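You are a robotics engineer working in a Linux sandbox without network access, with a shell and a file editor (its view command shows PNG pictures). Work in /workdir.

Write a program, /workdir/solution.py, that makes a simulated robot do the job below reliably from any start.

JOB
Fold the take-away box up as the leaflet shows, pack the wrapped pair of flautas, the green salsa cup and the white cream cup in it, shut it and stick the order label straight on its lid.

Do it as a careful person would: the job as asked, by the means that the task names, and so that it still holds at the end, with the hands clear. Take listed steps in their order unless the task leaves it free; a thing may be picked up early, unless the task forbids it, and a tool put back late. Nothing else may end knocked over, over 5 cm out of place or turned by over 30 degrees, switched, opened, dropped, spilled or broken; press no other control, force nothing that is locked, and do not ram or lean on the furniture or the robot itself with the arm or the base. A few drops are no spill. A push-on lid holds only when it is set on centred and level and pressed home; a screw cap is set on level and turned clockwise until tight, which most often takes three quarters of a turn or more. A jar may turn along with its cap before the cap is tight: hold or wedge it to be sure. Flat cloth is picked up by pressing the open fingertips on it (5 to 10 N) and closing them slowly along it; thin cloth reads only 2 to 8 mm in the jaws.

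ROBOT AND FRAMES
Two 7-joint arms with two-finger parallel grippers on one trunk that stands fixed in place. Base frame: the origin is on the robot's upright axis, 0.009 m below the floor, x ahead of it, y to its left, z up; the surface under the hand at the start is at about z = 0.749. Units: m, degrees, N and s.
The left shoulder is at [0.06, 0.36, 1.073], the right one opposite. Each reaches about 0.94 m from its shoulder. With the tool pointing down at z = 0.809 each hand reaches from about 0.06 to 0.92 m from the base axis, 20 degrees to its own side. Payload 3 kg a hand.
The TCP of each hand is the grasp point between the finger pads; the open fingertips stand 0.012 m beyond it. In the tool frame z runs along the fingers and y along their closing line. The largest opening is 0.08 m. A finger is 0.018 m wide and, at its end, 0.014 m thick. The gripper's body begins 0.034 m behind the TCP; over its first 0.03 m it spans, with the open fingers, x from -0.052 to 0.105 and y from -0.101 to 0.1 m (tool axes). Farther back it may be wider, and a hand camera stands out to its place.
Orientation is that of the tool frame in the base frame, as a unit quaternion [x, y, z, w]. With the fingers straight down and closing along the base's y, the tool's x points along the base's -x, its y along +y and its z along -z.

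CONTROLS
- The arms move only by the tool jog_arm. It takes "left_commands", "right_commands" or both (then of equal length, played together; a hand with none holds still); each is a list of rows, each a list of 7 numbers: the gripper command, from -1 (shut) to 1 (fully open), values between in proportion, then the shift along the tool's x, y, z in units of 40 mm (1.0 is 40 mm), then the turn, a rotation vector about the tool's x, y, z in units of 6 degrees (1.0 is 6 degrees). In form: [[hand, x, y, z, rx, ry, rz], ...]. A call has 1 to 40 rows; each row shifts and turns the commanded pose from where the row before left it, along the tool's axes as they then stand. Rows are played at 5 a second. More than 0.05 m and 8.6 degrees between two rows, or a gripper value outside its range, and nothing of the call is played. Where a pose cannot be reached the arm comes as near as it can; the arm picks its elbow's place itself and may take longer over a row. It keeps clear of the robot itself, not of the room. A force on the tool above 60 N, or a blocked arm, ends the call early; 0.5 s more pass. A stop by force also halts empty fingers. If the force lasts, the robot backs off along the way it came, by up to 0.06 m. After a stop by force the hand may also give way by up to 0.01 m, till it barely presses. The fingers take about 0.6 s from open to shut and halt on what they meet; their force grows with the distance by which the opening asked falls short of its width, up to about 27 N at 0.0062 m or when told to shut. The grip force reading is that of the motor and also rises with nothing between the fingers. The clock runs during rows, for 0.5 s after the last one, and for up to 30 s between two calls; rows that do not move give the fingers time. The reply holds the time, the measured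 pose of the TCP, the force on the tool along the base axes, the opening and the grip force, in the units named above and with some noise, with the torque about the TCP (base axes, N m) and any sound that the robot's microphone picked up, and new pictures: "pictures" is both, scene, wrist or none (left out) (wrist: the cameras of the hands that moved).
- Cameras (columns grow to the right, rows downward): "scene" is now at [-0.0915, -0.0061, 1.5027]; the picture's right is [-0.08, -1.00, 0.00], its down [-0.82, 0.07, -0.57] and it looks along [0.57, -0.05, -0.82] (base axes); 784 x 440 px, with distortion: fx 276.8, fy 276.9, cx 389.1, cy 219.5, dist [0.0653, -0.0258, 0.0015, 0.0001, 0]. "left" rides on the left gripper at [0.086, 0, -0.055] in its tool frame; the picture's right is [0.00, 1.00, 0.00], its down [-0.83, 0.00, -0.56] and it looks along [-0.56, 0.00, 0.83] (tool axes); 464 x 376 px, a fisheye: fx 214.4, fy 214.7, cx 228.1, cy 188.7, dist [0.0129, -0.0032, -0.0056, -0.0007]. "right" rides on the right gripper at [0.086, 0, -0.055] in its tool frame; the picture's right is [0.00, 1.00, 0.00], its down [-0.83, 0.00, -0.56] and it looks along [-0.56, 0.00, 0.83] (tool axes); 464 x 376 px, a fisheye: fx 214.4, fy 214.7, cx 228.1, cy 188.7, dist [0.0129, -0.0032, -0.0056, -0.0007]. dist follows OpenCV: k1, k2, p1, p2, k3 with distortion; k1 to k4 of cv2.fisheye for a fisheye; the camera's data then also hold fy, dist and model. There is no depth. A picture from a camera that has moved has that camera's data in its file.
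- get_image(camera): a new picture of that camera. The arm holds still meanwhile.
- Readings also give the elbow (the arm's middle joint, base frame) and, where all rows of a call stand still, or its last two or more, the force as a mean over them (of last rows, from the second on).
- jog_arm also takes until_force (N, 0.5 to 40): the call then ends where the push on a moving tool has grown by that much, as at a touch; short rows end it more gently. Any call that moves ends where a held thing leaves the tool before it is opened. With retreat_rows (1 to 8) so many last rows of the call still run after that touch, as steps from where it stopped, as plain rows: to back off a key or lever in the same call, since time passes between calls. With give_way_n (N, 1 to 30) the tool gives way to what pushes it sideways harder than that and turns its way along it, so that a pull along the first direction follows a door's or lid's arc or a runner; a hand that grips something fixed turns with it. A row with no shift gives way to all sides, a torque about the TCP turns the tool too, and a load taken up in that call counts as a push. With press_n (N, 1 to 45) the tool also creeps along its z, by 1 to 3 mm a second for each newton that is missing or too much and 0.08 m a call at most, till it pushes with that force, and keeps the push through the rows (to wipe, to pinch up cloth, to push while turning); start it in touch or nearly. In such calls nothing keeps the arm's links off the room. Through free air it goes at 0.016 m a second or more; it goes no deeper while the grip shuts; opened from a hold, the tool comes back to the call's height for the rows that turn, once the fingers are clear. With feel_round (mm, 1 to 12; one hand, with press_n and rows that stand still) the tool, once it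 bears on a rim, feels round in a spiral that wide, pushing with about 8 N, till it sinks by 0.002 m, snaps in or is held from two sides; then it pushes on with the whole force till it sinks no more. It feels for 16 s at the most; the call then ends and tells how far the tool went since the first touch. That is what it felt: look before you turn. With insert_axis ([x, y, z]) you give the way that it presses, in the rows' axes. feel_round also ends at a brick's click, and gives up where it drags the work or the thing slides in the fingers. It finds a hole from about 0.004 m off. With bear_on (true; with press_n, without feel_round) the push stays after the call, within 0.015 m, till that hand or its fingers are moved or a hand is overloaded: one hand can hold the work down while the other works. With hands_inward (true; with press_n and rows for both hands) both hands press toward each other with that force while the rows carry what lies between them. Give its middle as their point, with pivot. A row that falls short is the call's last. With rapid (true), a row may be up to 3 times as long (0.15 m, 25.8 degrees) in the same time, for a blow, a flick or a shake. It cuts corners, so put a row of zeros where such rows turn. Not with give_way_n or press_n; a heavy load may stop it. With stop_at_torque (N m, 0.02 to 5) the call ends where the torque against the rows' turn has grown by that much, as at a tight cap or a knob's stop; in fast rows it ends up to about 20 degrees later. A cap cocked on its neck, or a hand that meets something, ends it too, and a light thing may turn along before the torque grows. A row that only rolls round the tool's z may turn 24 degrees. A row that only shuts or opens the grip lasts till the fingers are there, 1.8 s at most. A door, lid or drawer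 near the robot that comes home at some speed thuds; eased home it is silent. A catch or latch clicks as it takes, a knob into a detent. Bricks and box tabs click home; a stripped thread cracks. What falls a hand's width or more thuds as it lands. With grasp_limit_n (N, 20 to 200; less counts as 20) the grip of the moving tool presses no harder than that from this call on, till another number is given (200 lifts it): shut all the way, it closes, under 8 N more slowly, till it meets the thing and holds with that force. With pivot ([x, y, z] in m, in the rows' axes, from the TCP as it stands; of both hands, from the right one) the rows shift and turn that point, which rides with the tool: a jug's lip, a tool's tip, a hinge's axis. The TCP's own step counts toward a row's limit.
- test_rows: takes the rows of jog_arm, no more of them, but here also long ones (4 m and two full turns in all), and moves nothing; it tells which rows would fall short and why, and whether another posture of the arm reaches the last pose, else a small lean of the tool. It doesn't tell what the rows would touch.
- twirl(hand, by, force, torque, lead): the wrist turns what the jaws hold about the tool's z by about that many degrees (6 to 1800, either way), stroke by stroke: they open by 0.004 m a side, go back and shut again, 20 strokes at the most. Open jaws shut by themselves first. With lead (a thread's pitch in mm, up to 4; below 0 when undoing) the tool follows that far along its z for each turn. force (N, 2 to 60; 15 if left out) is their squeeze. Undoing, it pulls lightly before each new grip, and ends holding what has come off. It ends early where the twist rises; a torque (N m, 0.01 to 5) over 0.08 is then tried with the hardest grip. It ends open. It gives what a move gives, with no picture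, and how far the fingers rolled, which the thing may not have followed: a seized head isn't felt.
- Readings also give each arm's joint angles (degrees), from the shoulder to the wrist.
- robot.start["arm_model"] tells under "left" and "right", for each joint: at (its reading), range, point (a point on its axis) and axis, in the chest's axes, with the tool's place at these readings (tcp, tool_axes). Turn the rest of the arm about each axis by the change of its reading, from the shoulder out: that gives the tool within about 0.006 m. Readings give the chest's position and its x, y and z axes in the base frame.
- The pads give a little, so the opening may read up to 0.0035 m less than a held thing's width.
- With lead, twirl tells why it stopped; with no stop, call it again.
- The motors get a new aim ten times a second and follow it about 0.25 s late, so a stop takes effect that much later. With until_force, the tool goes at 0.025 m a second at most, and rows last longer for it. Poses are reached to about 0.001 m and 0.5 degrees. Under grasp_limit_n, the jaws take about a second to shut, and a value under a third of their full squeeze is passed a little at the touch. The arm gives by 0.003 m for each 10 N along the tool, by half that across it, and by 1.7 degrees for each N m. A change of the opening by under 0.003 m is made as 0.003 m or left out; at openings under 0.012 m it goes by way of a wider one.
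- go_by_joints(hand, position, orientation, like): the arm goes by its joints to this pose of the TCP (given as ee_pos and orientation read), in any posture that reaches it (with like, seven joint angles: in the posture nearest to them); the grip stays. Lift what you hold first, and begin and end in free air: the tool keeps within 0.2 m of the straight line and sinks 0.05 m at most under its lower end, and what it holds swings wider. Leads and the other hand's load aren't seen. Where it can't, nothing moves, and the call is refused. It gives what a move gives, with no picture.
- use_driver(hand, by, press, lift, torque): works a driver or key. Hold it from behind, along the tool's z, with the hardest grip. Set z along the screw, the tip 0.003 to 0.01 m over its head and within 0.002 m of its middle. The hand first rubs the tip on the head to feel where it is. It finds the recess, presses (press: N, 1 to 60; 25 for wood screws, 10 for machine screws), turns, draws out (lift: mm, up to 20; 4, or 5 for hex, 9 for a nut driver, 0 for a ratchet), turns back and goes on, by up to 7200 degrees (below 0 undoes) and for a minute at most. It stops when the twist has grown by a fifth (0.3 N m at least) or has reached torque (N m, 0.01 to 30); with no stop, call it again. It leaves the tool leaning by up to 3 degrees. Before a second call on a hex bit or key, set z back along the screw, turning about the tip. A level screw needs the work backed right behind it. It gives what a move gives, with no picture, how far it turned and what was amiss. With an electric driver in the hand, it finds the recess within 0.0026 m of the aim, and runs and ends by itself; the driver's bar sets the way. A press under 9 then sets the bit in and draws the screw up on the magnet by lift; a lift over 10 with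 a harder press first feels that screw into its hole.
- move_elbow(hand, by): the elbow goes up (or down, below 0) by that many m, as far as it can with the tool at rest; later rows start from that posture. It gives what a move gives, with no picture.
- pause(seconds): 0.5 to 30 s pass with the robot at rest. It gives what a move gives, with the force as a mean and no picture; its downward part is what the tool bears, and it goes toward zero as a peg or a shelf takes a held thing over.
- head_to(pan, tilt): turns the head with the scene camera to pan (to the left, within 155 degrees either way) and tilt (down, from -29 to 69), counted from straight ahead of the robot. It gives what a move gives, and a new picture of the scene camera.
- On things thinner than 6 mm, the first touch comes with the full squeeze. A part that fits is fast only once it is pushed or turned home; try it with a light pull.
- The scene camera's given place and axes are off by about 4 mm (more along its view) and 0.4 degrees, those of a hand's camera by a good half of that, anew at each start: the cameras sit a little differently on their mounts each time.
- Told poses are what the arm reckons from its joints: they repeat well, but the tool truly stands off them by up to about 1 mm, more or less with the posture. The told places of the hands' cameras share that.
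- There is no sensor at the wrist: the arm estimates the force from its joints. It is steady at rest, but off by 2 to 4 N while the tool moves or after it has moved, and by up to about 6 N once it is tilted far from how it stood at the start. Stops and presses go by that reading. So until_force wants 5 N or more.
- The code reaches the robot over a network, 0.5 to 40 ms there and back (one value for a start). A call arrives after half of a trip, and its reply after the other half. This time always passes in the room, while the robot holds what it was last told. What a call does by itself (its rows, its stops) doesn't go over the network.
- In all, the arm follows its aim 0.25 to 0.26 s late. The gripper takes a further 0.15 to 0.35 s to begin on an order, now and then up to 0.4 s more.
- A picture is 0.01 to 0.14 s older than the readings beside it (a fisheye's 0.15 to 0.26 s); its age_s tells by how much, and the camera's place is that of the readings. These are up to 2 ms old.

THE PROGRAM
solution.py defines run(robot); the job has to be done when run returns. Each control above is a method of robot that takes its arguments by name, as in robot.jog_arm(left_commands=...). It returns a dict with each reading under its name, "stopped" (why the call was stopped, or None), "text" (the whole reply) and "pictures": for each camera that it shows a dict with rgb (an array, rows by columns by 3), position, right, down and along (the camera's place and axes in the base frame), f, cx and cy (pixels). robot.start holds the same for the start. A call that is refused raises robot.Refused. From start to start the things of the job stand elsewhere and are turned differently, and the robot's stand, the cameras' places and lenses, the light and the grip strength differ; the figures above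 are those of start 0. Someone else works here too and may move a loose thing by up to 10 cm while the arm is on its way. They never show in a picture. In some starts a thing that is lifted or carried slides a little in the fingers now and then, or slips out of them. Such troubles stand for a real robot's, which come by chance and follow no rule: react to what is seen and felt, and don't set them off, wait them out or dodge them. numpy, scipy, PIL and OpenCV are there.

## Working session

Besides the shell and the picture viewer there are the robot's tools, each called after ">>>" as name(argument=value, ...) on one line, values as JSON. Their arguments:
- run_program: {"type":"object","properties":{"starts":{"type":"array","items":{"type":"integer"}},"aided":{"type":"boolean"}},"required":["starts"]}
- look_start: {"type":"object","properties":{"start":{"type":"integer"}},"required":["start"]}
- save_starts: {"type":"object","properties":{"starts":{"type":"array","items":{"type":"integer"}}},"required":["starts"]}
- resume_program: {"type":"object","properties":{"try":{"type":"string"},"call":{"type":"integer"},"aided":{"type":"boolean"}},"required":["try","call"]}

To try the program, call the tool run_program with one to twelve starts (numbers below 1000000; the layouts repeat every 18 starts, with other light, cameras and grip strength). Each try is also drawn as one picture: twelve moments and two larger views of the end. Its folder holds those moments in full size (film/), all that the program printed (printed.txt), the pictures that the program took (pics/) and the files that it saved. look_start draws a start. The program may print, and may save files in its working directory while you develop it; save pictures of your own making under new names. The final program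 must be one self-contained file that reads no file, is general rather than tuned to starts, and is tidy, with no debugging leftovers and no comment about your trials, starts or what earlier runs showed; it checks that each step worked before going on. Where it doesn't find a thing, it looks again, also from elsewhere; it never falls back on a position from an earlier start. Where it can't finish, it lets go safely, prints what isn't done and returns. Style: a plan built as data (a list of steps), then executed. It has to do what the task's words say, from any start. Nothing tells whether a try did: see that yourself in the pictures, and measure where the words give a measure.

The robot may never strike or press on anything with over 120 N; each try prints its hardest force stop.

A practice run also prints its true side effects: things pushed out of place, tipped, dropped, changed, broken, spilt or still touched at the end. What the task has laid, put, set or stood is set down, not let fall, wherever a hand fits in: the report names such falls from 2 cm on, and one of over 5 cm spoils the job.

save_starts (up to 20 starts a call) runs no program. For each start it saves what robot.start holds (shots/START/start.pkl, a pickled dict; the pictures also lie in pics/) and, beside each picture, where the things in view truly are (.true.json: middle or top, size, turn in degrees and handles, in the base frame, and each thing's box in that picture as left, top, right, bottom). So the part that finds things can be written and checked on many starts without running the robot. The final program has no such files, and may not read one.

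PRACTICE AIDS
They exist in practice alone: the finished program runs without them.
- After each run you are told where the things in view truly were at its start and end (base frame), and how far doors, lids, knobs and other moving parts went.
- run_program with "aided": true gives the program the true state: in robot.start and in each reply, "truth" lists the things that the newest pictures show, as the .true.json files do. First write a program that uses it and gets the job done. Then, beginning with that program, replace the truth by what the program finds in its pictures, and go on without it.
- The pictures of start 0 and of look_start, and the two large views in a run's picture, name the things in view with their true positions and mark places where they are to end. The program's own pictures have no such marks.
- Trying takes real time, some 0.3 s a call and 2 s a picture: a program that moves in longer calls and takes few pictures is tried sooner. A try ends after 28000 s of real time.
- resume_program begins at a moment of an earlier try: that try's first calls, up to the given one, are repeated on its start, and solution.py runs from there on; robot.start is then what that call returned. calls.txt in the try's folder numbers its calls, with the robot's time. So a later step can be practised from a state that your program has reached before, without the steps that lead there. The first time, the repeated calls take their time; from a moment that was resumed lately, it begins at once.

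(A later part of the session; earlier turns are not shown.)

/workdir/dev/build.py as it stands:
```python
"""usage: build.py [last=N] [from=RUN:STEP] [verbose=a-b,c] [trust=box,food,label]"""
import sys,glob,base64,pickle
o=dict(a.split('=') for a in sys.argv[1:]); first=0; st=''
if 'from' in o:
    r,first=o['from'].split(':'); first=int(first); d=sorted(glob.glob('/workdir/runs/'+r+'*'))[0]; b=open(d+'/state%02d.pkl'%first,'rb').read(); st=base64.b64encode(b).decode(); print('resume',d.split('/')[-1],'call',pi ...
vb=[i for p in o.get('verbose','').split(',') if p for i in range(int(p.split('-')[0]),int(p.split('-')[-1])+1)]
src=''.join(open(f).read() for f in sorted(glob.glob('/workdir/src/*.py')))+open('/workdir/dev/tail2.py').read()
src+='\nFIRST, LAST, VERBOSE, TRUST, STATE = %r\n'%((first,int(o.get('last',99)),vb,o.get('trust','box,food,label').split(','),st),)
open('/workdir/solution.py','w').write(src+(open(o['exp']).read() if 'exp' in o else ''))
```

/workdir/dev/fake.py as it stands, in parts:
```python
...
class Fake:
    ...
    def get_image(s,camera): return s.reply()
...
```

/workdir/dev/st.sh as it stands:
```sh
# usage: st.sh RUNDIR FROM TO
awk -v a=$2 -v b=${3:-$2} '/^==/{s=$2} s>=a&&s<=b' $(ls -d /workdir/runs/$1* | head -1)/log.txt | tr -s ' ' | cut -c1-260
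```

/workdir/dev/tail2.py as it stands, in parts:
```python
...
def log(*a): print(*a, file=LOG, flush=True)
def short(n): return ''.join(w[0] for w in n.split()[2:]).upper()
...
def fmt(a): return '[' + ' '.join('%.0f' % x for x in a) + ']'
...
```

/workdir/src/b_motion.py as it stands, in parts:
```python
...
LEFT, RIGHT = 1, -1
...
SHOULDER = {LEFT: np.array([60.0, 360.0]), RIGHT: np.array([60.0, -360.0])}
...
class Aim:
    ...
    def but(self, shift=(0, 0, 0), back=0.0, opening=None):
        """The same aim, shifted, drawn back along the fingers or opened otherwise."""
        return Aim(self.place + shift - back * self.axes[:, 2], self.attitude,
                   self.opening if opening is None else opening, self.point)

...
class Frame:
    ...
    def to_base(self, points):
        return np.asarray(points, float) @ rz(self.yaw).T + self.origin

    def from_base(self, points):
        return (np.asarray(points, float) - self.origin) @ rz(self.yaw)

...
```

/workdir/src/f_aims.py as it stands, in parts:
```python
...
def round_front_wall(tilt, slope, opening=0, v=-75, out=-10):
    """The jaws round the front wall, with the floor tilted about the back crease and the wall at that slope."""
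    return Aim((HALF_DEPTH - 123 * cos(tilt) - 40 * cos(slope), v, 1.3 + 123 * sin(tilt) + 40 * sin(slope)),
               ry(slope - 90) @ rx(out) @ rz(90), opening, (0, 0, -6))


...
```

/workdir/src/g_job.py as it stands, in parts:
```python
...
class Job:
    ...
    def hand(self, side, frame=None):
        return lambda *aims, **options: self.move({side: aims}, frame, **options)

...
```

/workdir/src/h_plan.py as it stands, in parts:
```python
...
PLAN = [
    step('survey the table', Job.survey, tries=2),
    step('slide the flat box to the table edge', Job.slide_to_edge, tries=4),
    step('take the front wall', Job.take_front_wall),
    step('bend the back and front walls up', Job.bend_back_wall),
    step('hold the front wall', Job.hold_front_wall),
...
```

View /workdir/runs/085_start8/film.png

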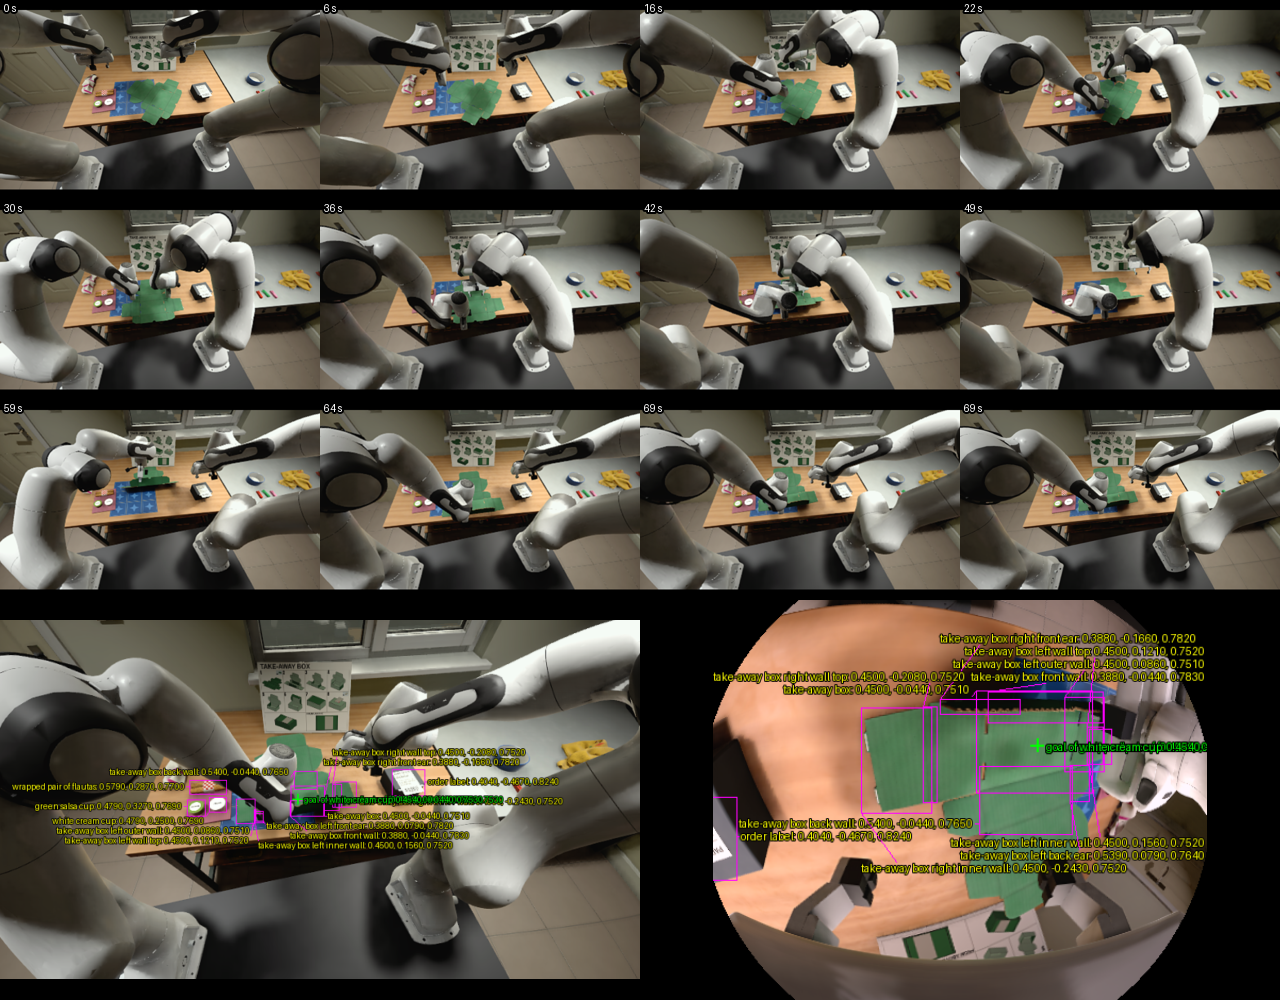

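```bash
cd /workdir && sh dev/st.sh 085_start8 0 1 | cut -c1-220; for s in 0 1 3 4 5 6 7; do sh dev/st.sh 085_start$s 3 3 | sed -n '4p;8p' | cut -c1-120; done; tail -8 runs/085_start5/calls.txt | cut -c1-400
```

```text
== 0 survey the table @0
 gauge [ 446.5 -156.1 750.7 51.4] err [-1.5 -0.1 1.7 0.4] [-0.6 -0.9 -0.9 0.1 -0. 0.1] [ 0.6 0.8 1.1 -0.2 0.1 0.1]
 board [490 293 759] err [ 4.4 6.7 59.4 60. ]
 label [402 -461 0] err [-2.1 5.8 -3. ]
 t2 L[500 293 971] w80.0 R[412 -461 971] w80.0 
 look 0 left right box[1 -1 -1] y-0 t0
 t6 L[-40 190 260] w80.0 R[-40 -190 260] w80.0 
 look 1 left right box[1 -1 -1] y-0 t0
 t10 L[20 150 170] w80.0 R[20 -150 170] w80.0 
 look 2 left right box[1 -1 -1] y-0 t0
 gauge [ 447.9 -156.2 749.9 51.4] err [-0.1 -0.2 0.9 0.4] [ 0.9 -0.4 -0.6 -0. -0.1 0.1] [-0.6 1.6 2.5 -0.2 0.2 0.1]
 board [521 289 758] err [0.7 1. 1.9 1. ]
 label [405 -468 3] err [ 0.6 -0.5 -0.3]
 label [405 -468 3] err [ 0.6 -0.5 -0.3]
 edge [288. -50. 749.9] -6.0
== 1 slide the flat box to the table edge @12
 t16 L[138 142 130] w0.0 R[138 -142 130] w0.0 
 look 3 left right box[0 0 0] y-0 t0
 box [448 -156 51] moved 1 err [ 0.5 -0.1 0.4] 
 t18 L[138 142 25] w0.0 R[138 -142 25] w0.0 
 look 4 left right box[-0 0 0] y-0 t0
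 box [447 -156 51] moved 1 err [-0.4 0.4 0.3] 
 t21 L[138 142 7] w0.0 R[138 -142 7] w0.0 
 t22 L[138 142 -10] d[-0 0 9] w0.0 R[138 -142 -10] d[0 0 9] w0.0 stopped in row 6 (left hand): TOUCH 
 t23 L[137 142 -2] w0.0 R[138 -141 -2] w0.0 
 gauge [ 447.8 -156.2 749.4 51.4] err [-0.2 -0.2 0.4 0.4] [ 1. -0.5 -0.1 0. -0.1 0.1] [-0.6 1.4 3. -0.2 0.2 0.1]
 t25 L[134 132 0] w0.0 R[134 -132 1] w0.0 
 t30 L[537 58 750] w0.0 R[509 -204 750] w0.0 
 t32 L[136 137 130] w0.0 R[136 -137 130] w0.0 
 look 5 left right box[-3 -15 2] y2 t0
 box [385 -73 -3] moved 18 err [-0.1 -0.3 0.5] 
 t61 L[170 75 121] d[1 0 2] w3.0 F[1 -1 6] 
 look 6 right box[1 2 3] y0 t1 BW=60 FW=88
 t59 L[45 75 121] d[2 -0 2] w3.1 F[1 1 5] 
 look 6 right box[1 1 3] y0 t2 BW=61 FW=87
 t60 L[170 75 121] d[7 -2 9] w2.9 F[10 -7 17] 
 look 6 right box[0 4 2] y0 t1 BW=58 FW=88
 t57 L[170 75 121] d[1 -0 3] w2.9 F[1 2 8] 
 look 6 right box[1 2 2] y0 t0 BW=61
 t64 L[167 75 121] d[7 -1 10] w2.8 F[10 -4 20] 
 look 6 right box[1 3 2] y0 t0 BW=58
 t66 L[170 75 121] w2.8 
 look 6 right box[2 1 1] y0 t0 BW=61
 t65 L[45 75 121] d[2 1 3] w2.9 
 look 6 right box[0 1 3] y0 t1 BW=61 FW=88
166 278.2 s jog_arm
167 279.9 s jog_arm
168 283.0 s jog_arm
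169 286.9 s jog_arm
170 287.7 s jog_arm
171 288.7 s pause
172 288.7 s get_image
173 288.8 s get_image
```

```bash
cd /workdir && ls runs/085_start8/film; python - <<'EOF'
import cv2,glob,numpy as np
f=sorted(glob.glob('runs/085_start8/film/*'))
ims=[cv2.imread(f[i]) for i in (7,8,9)]
print(ims[0].shape)
cv2.imwrite('tmp/m.png',np.hstack([cv2.resize(i[70:300,260:520],None,fx=2,fy=2,interpolation=cv2.INTER_CUBIC) for i in ims]))
EOF
```

```text
00_0s.png
01_6s.png
02_16s.png
03_22s.png
04_30s.png
05_36s.png
06_42s.png
07_49s.png
08_59s.png
09_64s.png
10_69s.png
11_69s.png
(400, 640, 3)
```

View /workdir/tmp/m.png

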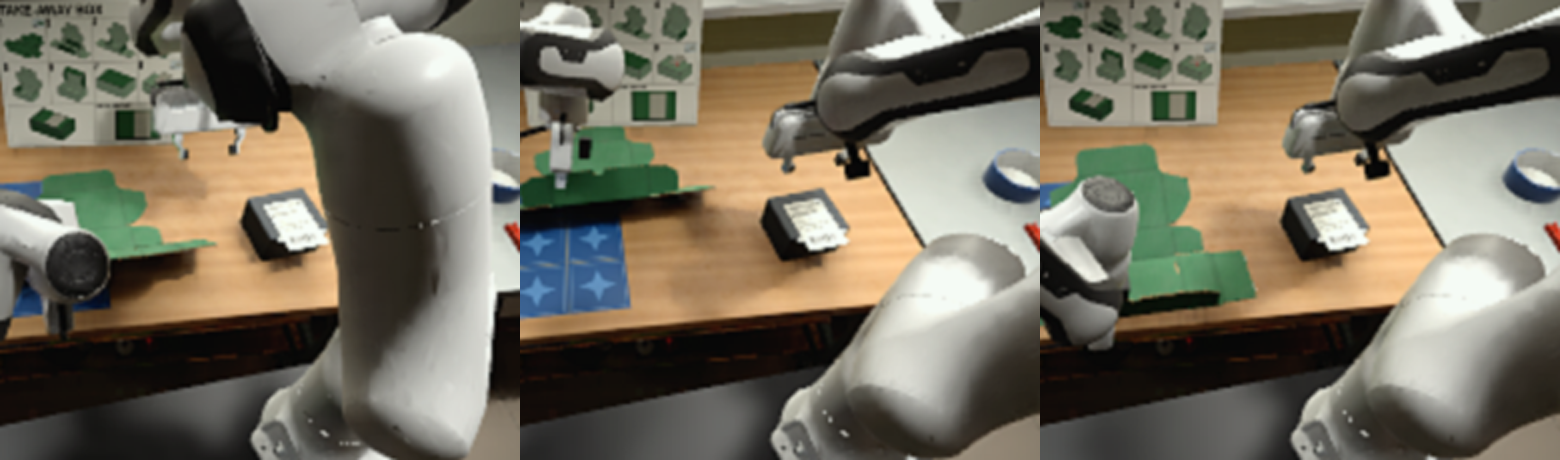

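```bash
cd /workdir && cat > tmp/e86.py <<'EOF'

def bend(self):
    def held(tilt, slope, up=0, share=1.0):
        return round_front_wall(tilt, slope).but((-share * nearer, 0, up))
    left = self.hand(LEFT); spy = self.robot
    ahead, across = self.eyes.box.to_base((275, 37, 0))[:2] - SHOULDER[LEFT]
    nearer = np.clip(ahead - np.sqrt(max(730 ** 2 - across ** 2, 0)), 0, 125)
    def st():
        spy.T = {}; spy.get_image(camera='right'); spy.get_image(camera='left')
        o = {short(t['name']): round(t['now']) for t in spy.T.values() if 'now' in t and abs(t['now']) > 1.5}; b = spy.T.get('take-away box back wall'); B = spy.T.get('take-away box')
        log('   ST', o, b and fmt(self.eyes.box.from_base(1000 * np.array(b['pivot'])) + (nearer, 0, 0)), B and B['tilt'])
    st()
    for p in ((62, 68, 14, 0), (75, 82, 14), (78, 100, 7), (78, 112, 7), (78, 124, 7), (78, 124, 0), (102, 124, 0), (112, 120), (124, 120), (136, 120)):
        log(p); left(held(*p), speed=80); st()
PLAN[3] = PLAN[3]._replace(action=bend)
EOF
python dev/build.py trust= last=3 exp=tmp/e86.py
```

```text
(no output)
```

>>> run_program(starts=[8,1], aided=true)

```text
start 8: the program ran to its end; ended at 59 s after 70 calls; force stops 0; side effects: order box front is still touched; picture: runs/086_start8/film.png
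truly, at the start (base frame, m): take-away box middle [0.448, -0.156, 0.75], turned -39.0 degrees; wrapped pair of flautas middle [0.579, 0.287, 0.77], turned -91.0 degrees; take-away box inside top [0.45, -0.153, 0.752], turned -39.0 degrees; green salsa cup middle [0.479, 0.327, 0.769], turned -91.0 degrees; white cream cup middle [0.479, 0.25, 0.769], turned -91.0 degrees; order label middle [0.404, -0.467, 0.824], turned -87.0 degrees; pink prep board middle [0.521, 0.288, 0.753], turned -91.0 degrees; take-away box tuck flap middle [0.618, 0.056, 0.75], turned to -0.0 degrees (shut 90.0, open 0.0); take-away box right outer wall middle [0.55, -0.238, 0.75], turned to 0.0 degrees (shut 90.0, open 0.0); take-away box right front ear middle [0.486, -0.304, 0.75], turned to -0.0 degrees (shut 90.0, open 0.0); take-away box right wall top middle [0.577, -0.259, 0.75], turned to 0.0 degrees (shut 90.0, open 0.0); take-away box front wall middle [0.39, -0.229, 0.75], turned to 0.0 degrees (shut 90.0, open 0.0); take-away box left lid wing middle [0.477, 0.057, 0.75], turned to 0.0 degrees (shut 90.0, open 0.0); take-away box right inner wall middle [0.604, -0.281, 0.75], turned to 0.0 degrees (shut 90.0, open 0.0); striped tortilla cloth middle [0.722, 0.422, 0.767], its own corners [[0.824, 0.377, 0.753], [0.78, 0.461, 0.756], [0.671, 0.399, 0.757], [0.759, 0.415, 0.771]], 19% lying open; take-away box right back ear middle [0.601, -0.161, 0.75], turned to 0.0 degrees (shut 90.0, open 0.0)
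truly, at the end (base frame, m): take-away box middle [0.578, -0.079, 0.793], turned -93.0 degrees; wrapped pair of flautas middle [0.579, 0.287, 0.77], turned -91.0 degrees; take-away box inside top [0.582, -0.079, 0.791], turned -93.0 degrees; green salsa cup middle [0.479, 0.327, 0.769], turned -91.0 degrees; white cream cup middle [0.479, 0.25, 0.769], turned -91.0 degrees; order label middle [0.404, -0.467, 0.824], turned -87.0 degrees; take-away box left front ear middle [0.556, 0.045, 0.861], turned to 0.1 degrees (shut 90.0, open 0.0); take-away box front wall middle [0.549, -0.077, 0.862], turned to 76.7 degrees (shut 90.0, open 0.0); take-away box left outer wall middle [0.586, 0.051, 0.793], turned to 0.8 degrees (shut 90.0, open 0.0); take-away box left wall top middle [0.589, 0.086, 0.794], turned to -0.0 degrees (shut 90.0, open 0.0); take-away box left inner wall middle [0.591, 0.12, 0.794], turned to -0.0 degrees (shut 90.0, open 0.0); take-away box left back ear middle [0.661, 0.039, 0.751], turned to 0.2 degrees (shut 90.0, open 0.0); take-away box back wall middle [0.655, -0.084, 0.751], turned to 42.6 degrees (shut 90.0, open 0.0); label feeder middle [0.43, -0.466, 0.786], turned -87.0 degrees; take-away box right front ear middle [0.541, -0.199, 0.861], turned to 0.1 degrees (shut 90.0, open 0.0); take-away box right outer wall middle [0.571, -0.209, 0.793], turned to 0.8 degrees (shut 90.0, open 0.0)
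truly, parts that move: take-away box tuck flap turns from 90 (shut) to 0 (open) degrees: -0 at the start, -0 to -0 on the way, -0 at the end; take-away box right outer wall turns from 90 (shut) to 0 (open) degrees: 0 at the start, 0 to 1 on the way, 0.8 at the end; take-away box right front ear turns from 90 (shut) to 0 (open) degrees: -0 at the start, -0 to 0.1 on the way, 0.1 at the end; take-away box right wall top turns from 90 (shut) to 0 (open) degrees: 0 at the start, 0 to 0 on the way, -0 at the end; take-away box front wall turns from 90 (shut) to 0 (open) degrees: 0 at the start, 0 to 76.7 on the way, 76.7 at the end; take-away box left lid wing turns from 90 (shut) to 0 (open) degrees: 0 at the start, 0 to 0.4 on the way, 0.4 at the end; take-away box right inner wall turns from 90 (shut) to 0 (open) degrees: 0 at the start, 0 to 0 on the way, -0 at the end; take-away box right back ear turns from 90 (shut) to 0 (open) degrees: 0 at the start, 0 to 0 on the way, 0 at the end

start 1: the program ran to its end; ended at 62 s after 70 calls; force stops 0; side effects: order box front is still touched; picture: runs/086_start1/film.png
truly, at the start (base frame, m): take-away box middle [0.5, -0.256, 0.743], turned -62.0 degrees; wrapped pair of flautas middle [0.57, 0.17, 0.762], turned -91.0 degrees; take-away box inside top [0.504, -0.255, 0.744], turned -62.0 degrees; green salsa cup middle [0.477, 0.214, 0.762], turned -91.0 degrees; white cream cup middle [0.475, 0.13, 0.762], turned -91.0 degrees; order label middle [0.431, -0.565, 0.817], turned -98.0 degrees; pink prep board middle [0.516, 0.171, 0.745], turned -91.0 degrees; take-away box front wall middle [0.418, -0.3, 0.743], turned to 0.0 degrees (shut 90.0, open 0.0); take-away box right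 front ear middle [0.476, -0.407, 0.743], turned to -0.0 degrees (shut 90.0, open 0.0); take-away box left lid wing middle [0.613, -0.073, 0.743], turned to 0.0 degrees (shut 90.0, open 0.0); take-away box right outer wall middle [0.561, -0.372, 0.743], turned to 0.0 degrees (shut 90.0, open 0.0); label feeder middle [0.456, -0.568, 0.779], turned -98.0 degrees; take-away box left front ear middle [0.362, -0.191, 0.743], turned to -0.0 degrees (shut 90.0, open 0.0); take-away box left back ear middle [0.525, -0.105, 0.743], turned to 0.0 degrees (shut 90.0, open 0.0); take-away box right wall top middle [0.577, -0.402, 0.743], turned to 0.0 degrees (shut 90.0, open 0.0); take-away box left inner wall middle [0.408, -0.08, 0.743], turned to 0.0 degrees (shut 90.0, open 0.0)
truly, at the end (base frame, m): take-away box middle [0.416, -0.19, 0.786], turned -91.0 degrees; wrapped pair of flautas middle [0.57, 0.17, 0.762], turned -91.0 degrees; take-away box inside top [0.415, -0.19, 0.782], turned -91.0 degrees; green salsa cup middle [0.477, 0.214, 0.762], turned -91.0 degrees; white cream cup middle [0.475, 0.13, 0.762], turned -91.0 degrees; order label middle [0.431, -0.565, 0.817], turned -98.0 degrees; take-away box left front ear middle [0.479, -0.069, 0.854], turned to 0.0 degrees (shut 90.0, open 0.0); take-away box front wall middle [0.477, -0.191, 0.855], turned to -14.1 degrees (shut 90.0, open 0.0); take-away box left outer wall middle [0.418, -0.06, 0.786], turned to -0.9 degrees (shut 90.0, open 0.0); take-away box left lid wing middle [0.498, -0.081, 0.743], turned to 0.3 degrees (shut 90.0, open 0.0); take-away box left wall top middle [0.418, -0.025, 0.787], turned to 0.0 degrees (shut 90.0, open 0.0); take-away box lid middle [0.495, -0.191, 0.743], turned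 to 0.5 degrees (shut 90.0, open 0.0); take-away box left back ear middle [0.404, -0.068, 0.743], turned to -0.0 degrees (shut 90.0, open 0.0); take-away box left inner wall middle [0.418, 0.009, 0.787], turned to 0.0 degrees (shut 90.0, open 0.0); take-away box back wall middle [0.404, -0.19, 0.743], turned to 135.8 degrees (shut 90.0, open 0.0); take-away box tuck flap middle [0.583, -0.193, 0.744], turned to 1.3 degrees (shut 90.0, open 0.0)
truly, parts that move: take-away box front wall turns from 90 (shut) to 0 (open) degrees: 0 at the start, -14.1 to 51.9 on the way, -14.1 at the end; take-away box right front ear turns from 90 (shut) to 0 (open) degrees: -0 at the start, -0 to -0 on the way, 0 at the end; take-away box left lid wing turns from 90 (shut) to 0 (open) degrees: 0 at the start, 0 to 0.3 on the way, 0.3 at the end; take-away box right outer wall turns from 90 (shut) to 0 (open) degrees: 0 at the start, 0 to 0.9 on the way, 0.8 at the end; take-away box left front ear turns from 90 (shut) to 0 (open) degrees: -0 at the start, -0 to -0 on the way, 0 at the end; take-away box left back ear turns from 90 (shut) to 0 (open) degrees: 0 at the start, 0 to 0.1 on the way, -0 at the end; take-away box right wall top turns from 90 (shut) to 0 (open) degrees: 0 at the start, 0 to 0 on the way, 0 at the end; take-away box left inner wall turns from 90 (shut) to 0 (open) degrees: 0 at the start, 0 to 0 on the way, 0 at the end
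```

```bash
cd /workdir && for s in 8 1; do sh dev/st.sh 086_start$s 3 3 | cut -c1-200 | tr '\n' ' ' | sed 's/ (\([0-9]\)/\n(\1/g'; echo; done
```

```text
== 3 bend the back and front walls up @38  ST {'FW': 6, 'BW': 41} [77 1 10] 47
(62, 68, 14, 0)  t50 L[-11 75 161] w2.9   ST {'FW': 11, 'BW': 45} [75 1 21] 56
(75, 82, 14)  t51 L[24 75 174] w2.9   ST {'FW': 14, 'BW': 54} [81 1 20] 66
(78, 100, 7)  t52 L[43 75 168] w2.9   ST {'FW': 26, 'BW': 64} [75 1 10] 72
(78, 112, 7)  t53 L[51 75 166] w2.9   ST {'FW': 37, 'BW': 66} [74 2 9] 73
(78, 124, 7)  t54 L[58 75 162] w2.9   ST {'FW': 48, 'BW': 68} [71 1 9] 74
(78, 124, 0)  t55 L[58 75 155] w2.9   ST {'FW': 52, 'BW': 68} [78 1 5] 70
(102, 124, 0)  t56 L[109 75 155] w2.9   ST {'FW': 53, 'BW': 67} [130 1 5] 70
(112, 120)  t57 L[128 75 150] w2.9   ST {'FW': 54, 'BW': 64} [161 2 2] 65
(124, 120)  t58 L[150 75 138] d[1 -0 2] w2.9 F[-3 -2 5]   ST {'FW': 64, 'BW': 55} [198 1 2] 55
(136, 120)  t59 L[170 75 121] w2.9   ST {'FW': 77, 'BW': 43} [238 1 2] 43 END box[193 1 44] y0 t43 BW=43 FW=77 
== 3 bend the back and front walls up @38  ST {'FW': 6, 'BW': 41} [200 1 10] 47
(62, 68, 14, 0)  t51 L[-11 75 161] w3.1   ST {'FW': 11, 'BW': 46} [199 0 22] 56
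(75, 82, 14)  t53 L[-101 75 174] w3.1   ST {'FW': 16, 'BW': 52} [86 0 23] 64
(78, 100, 7)  t54 L[-82 75 168] w3.1   ST {'FW': 30, 'BW': 60} [79 1 12] 70
(78, 112, 7)  t55 L[-74 75 166] w3.1   ST {'FW': 40, 'BW': 62} [77 2 11] 71
(78, 124, 7)  t57 L[-67 75 162] w3.1   ST {'FW': 51, 'BW': 65} [74 1 9] 72
(78, 124, 0)  t57 L[-67 75 155] w3.1   ST {'FW': 52, 'BW': 70} [74 1 3] 72
(102, 124, 0)  t59 L[-16 75 155] d[-0 -0 2] w3.1 F[-3 0 8]   ST {'FW': 31, 'BW': 95} [74 1 1] 95
(112, 120)  t60 L[3 75 150] d[2 -0 5] w3.1 F[-0 -0 13]   ST {'FW': 17, 'BW': 105} [75 1 1] 106
(124, 120)  t61 L[25 75 138] d[4 -0 7] w3.1 F[4 -1 17]   ST {'FW': 4, 'BW': 117} [75 1 2] 118
(136, 120)  t62 L[45 75 121] w3.1   ST {'FW': -14, 'BW': 136} [61 2 2] 136 END box[-20 3 44] y0 t136 BW=136 FW=-14 
```

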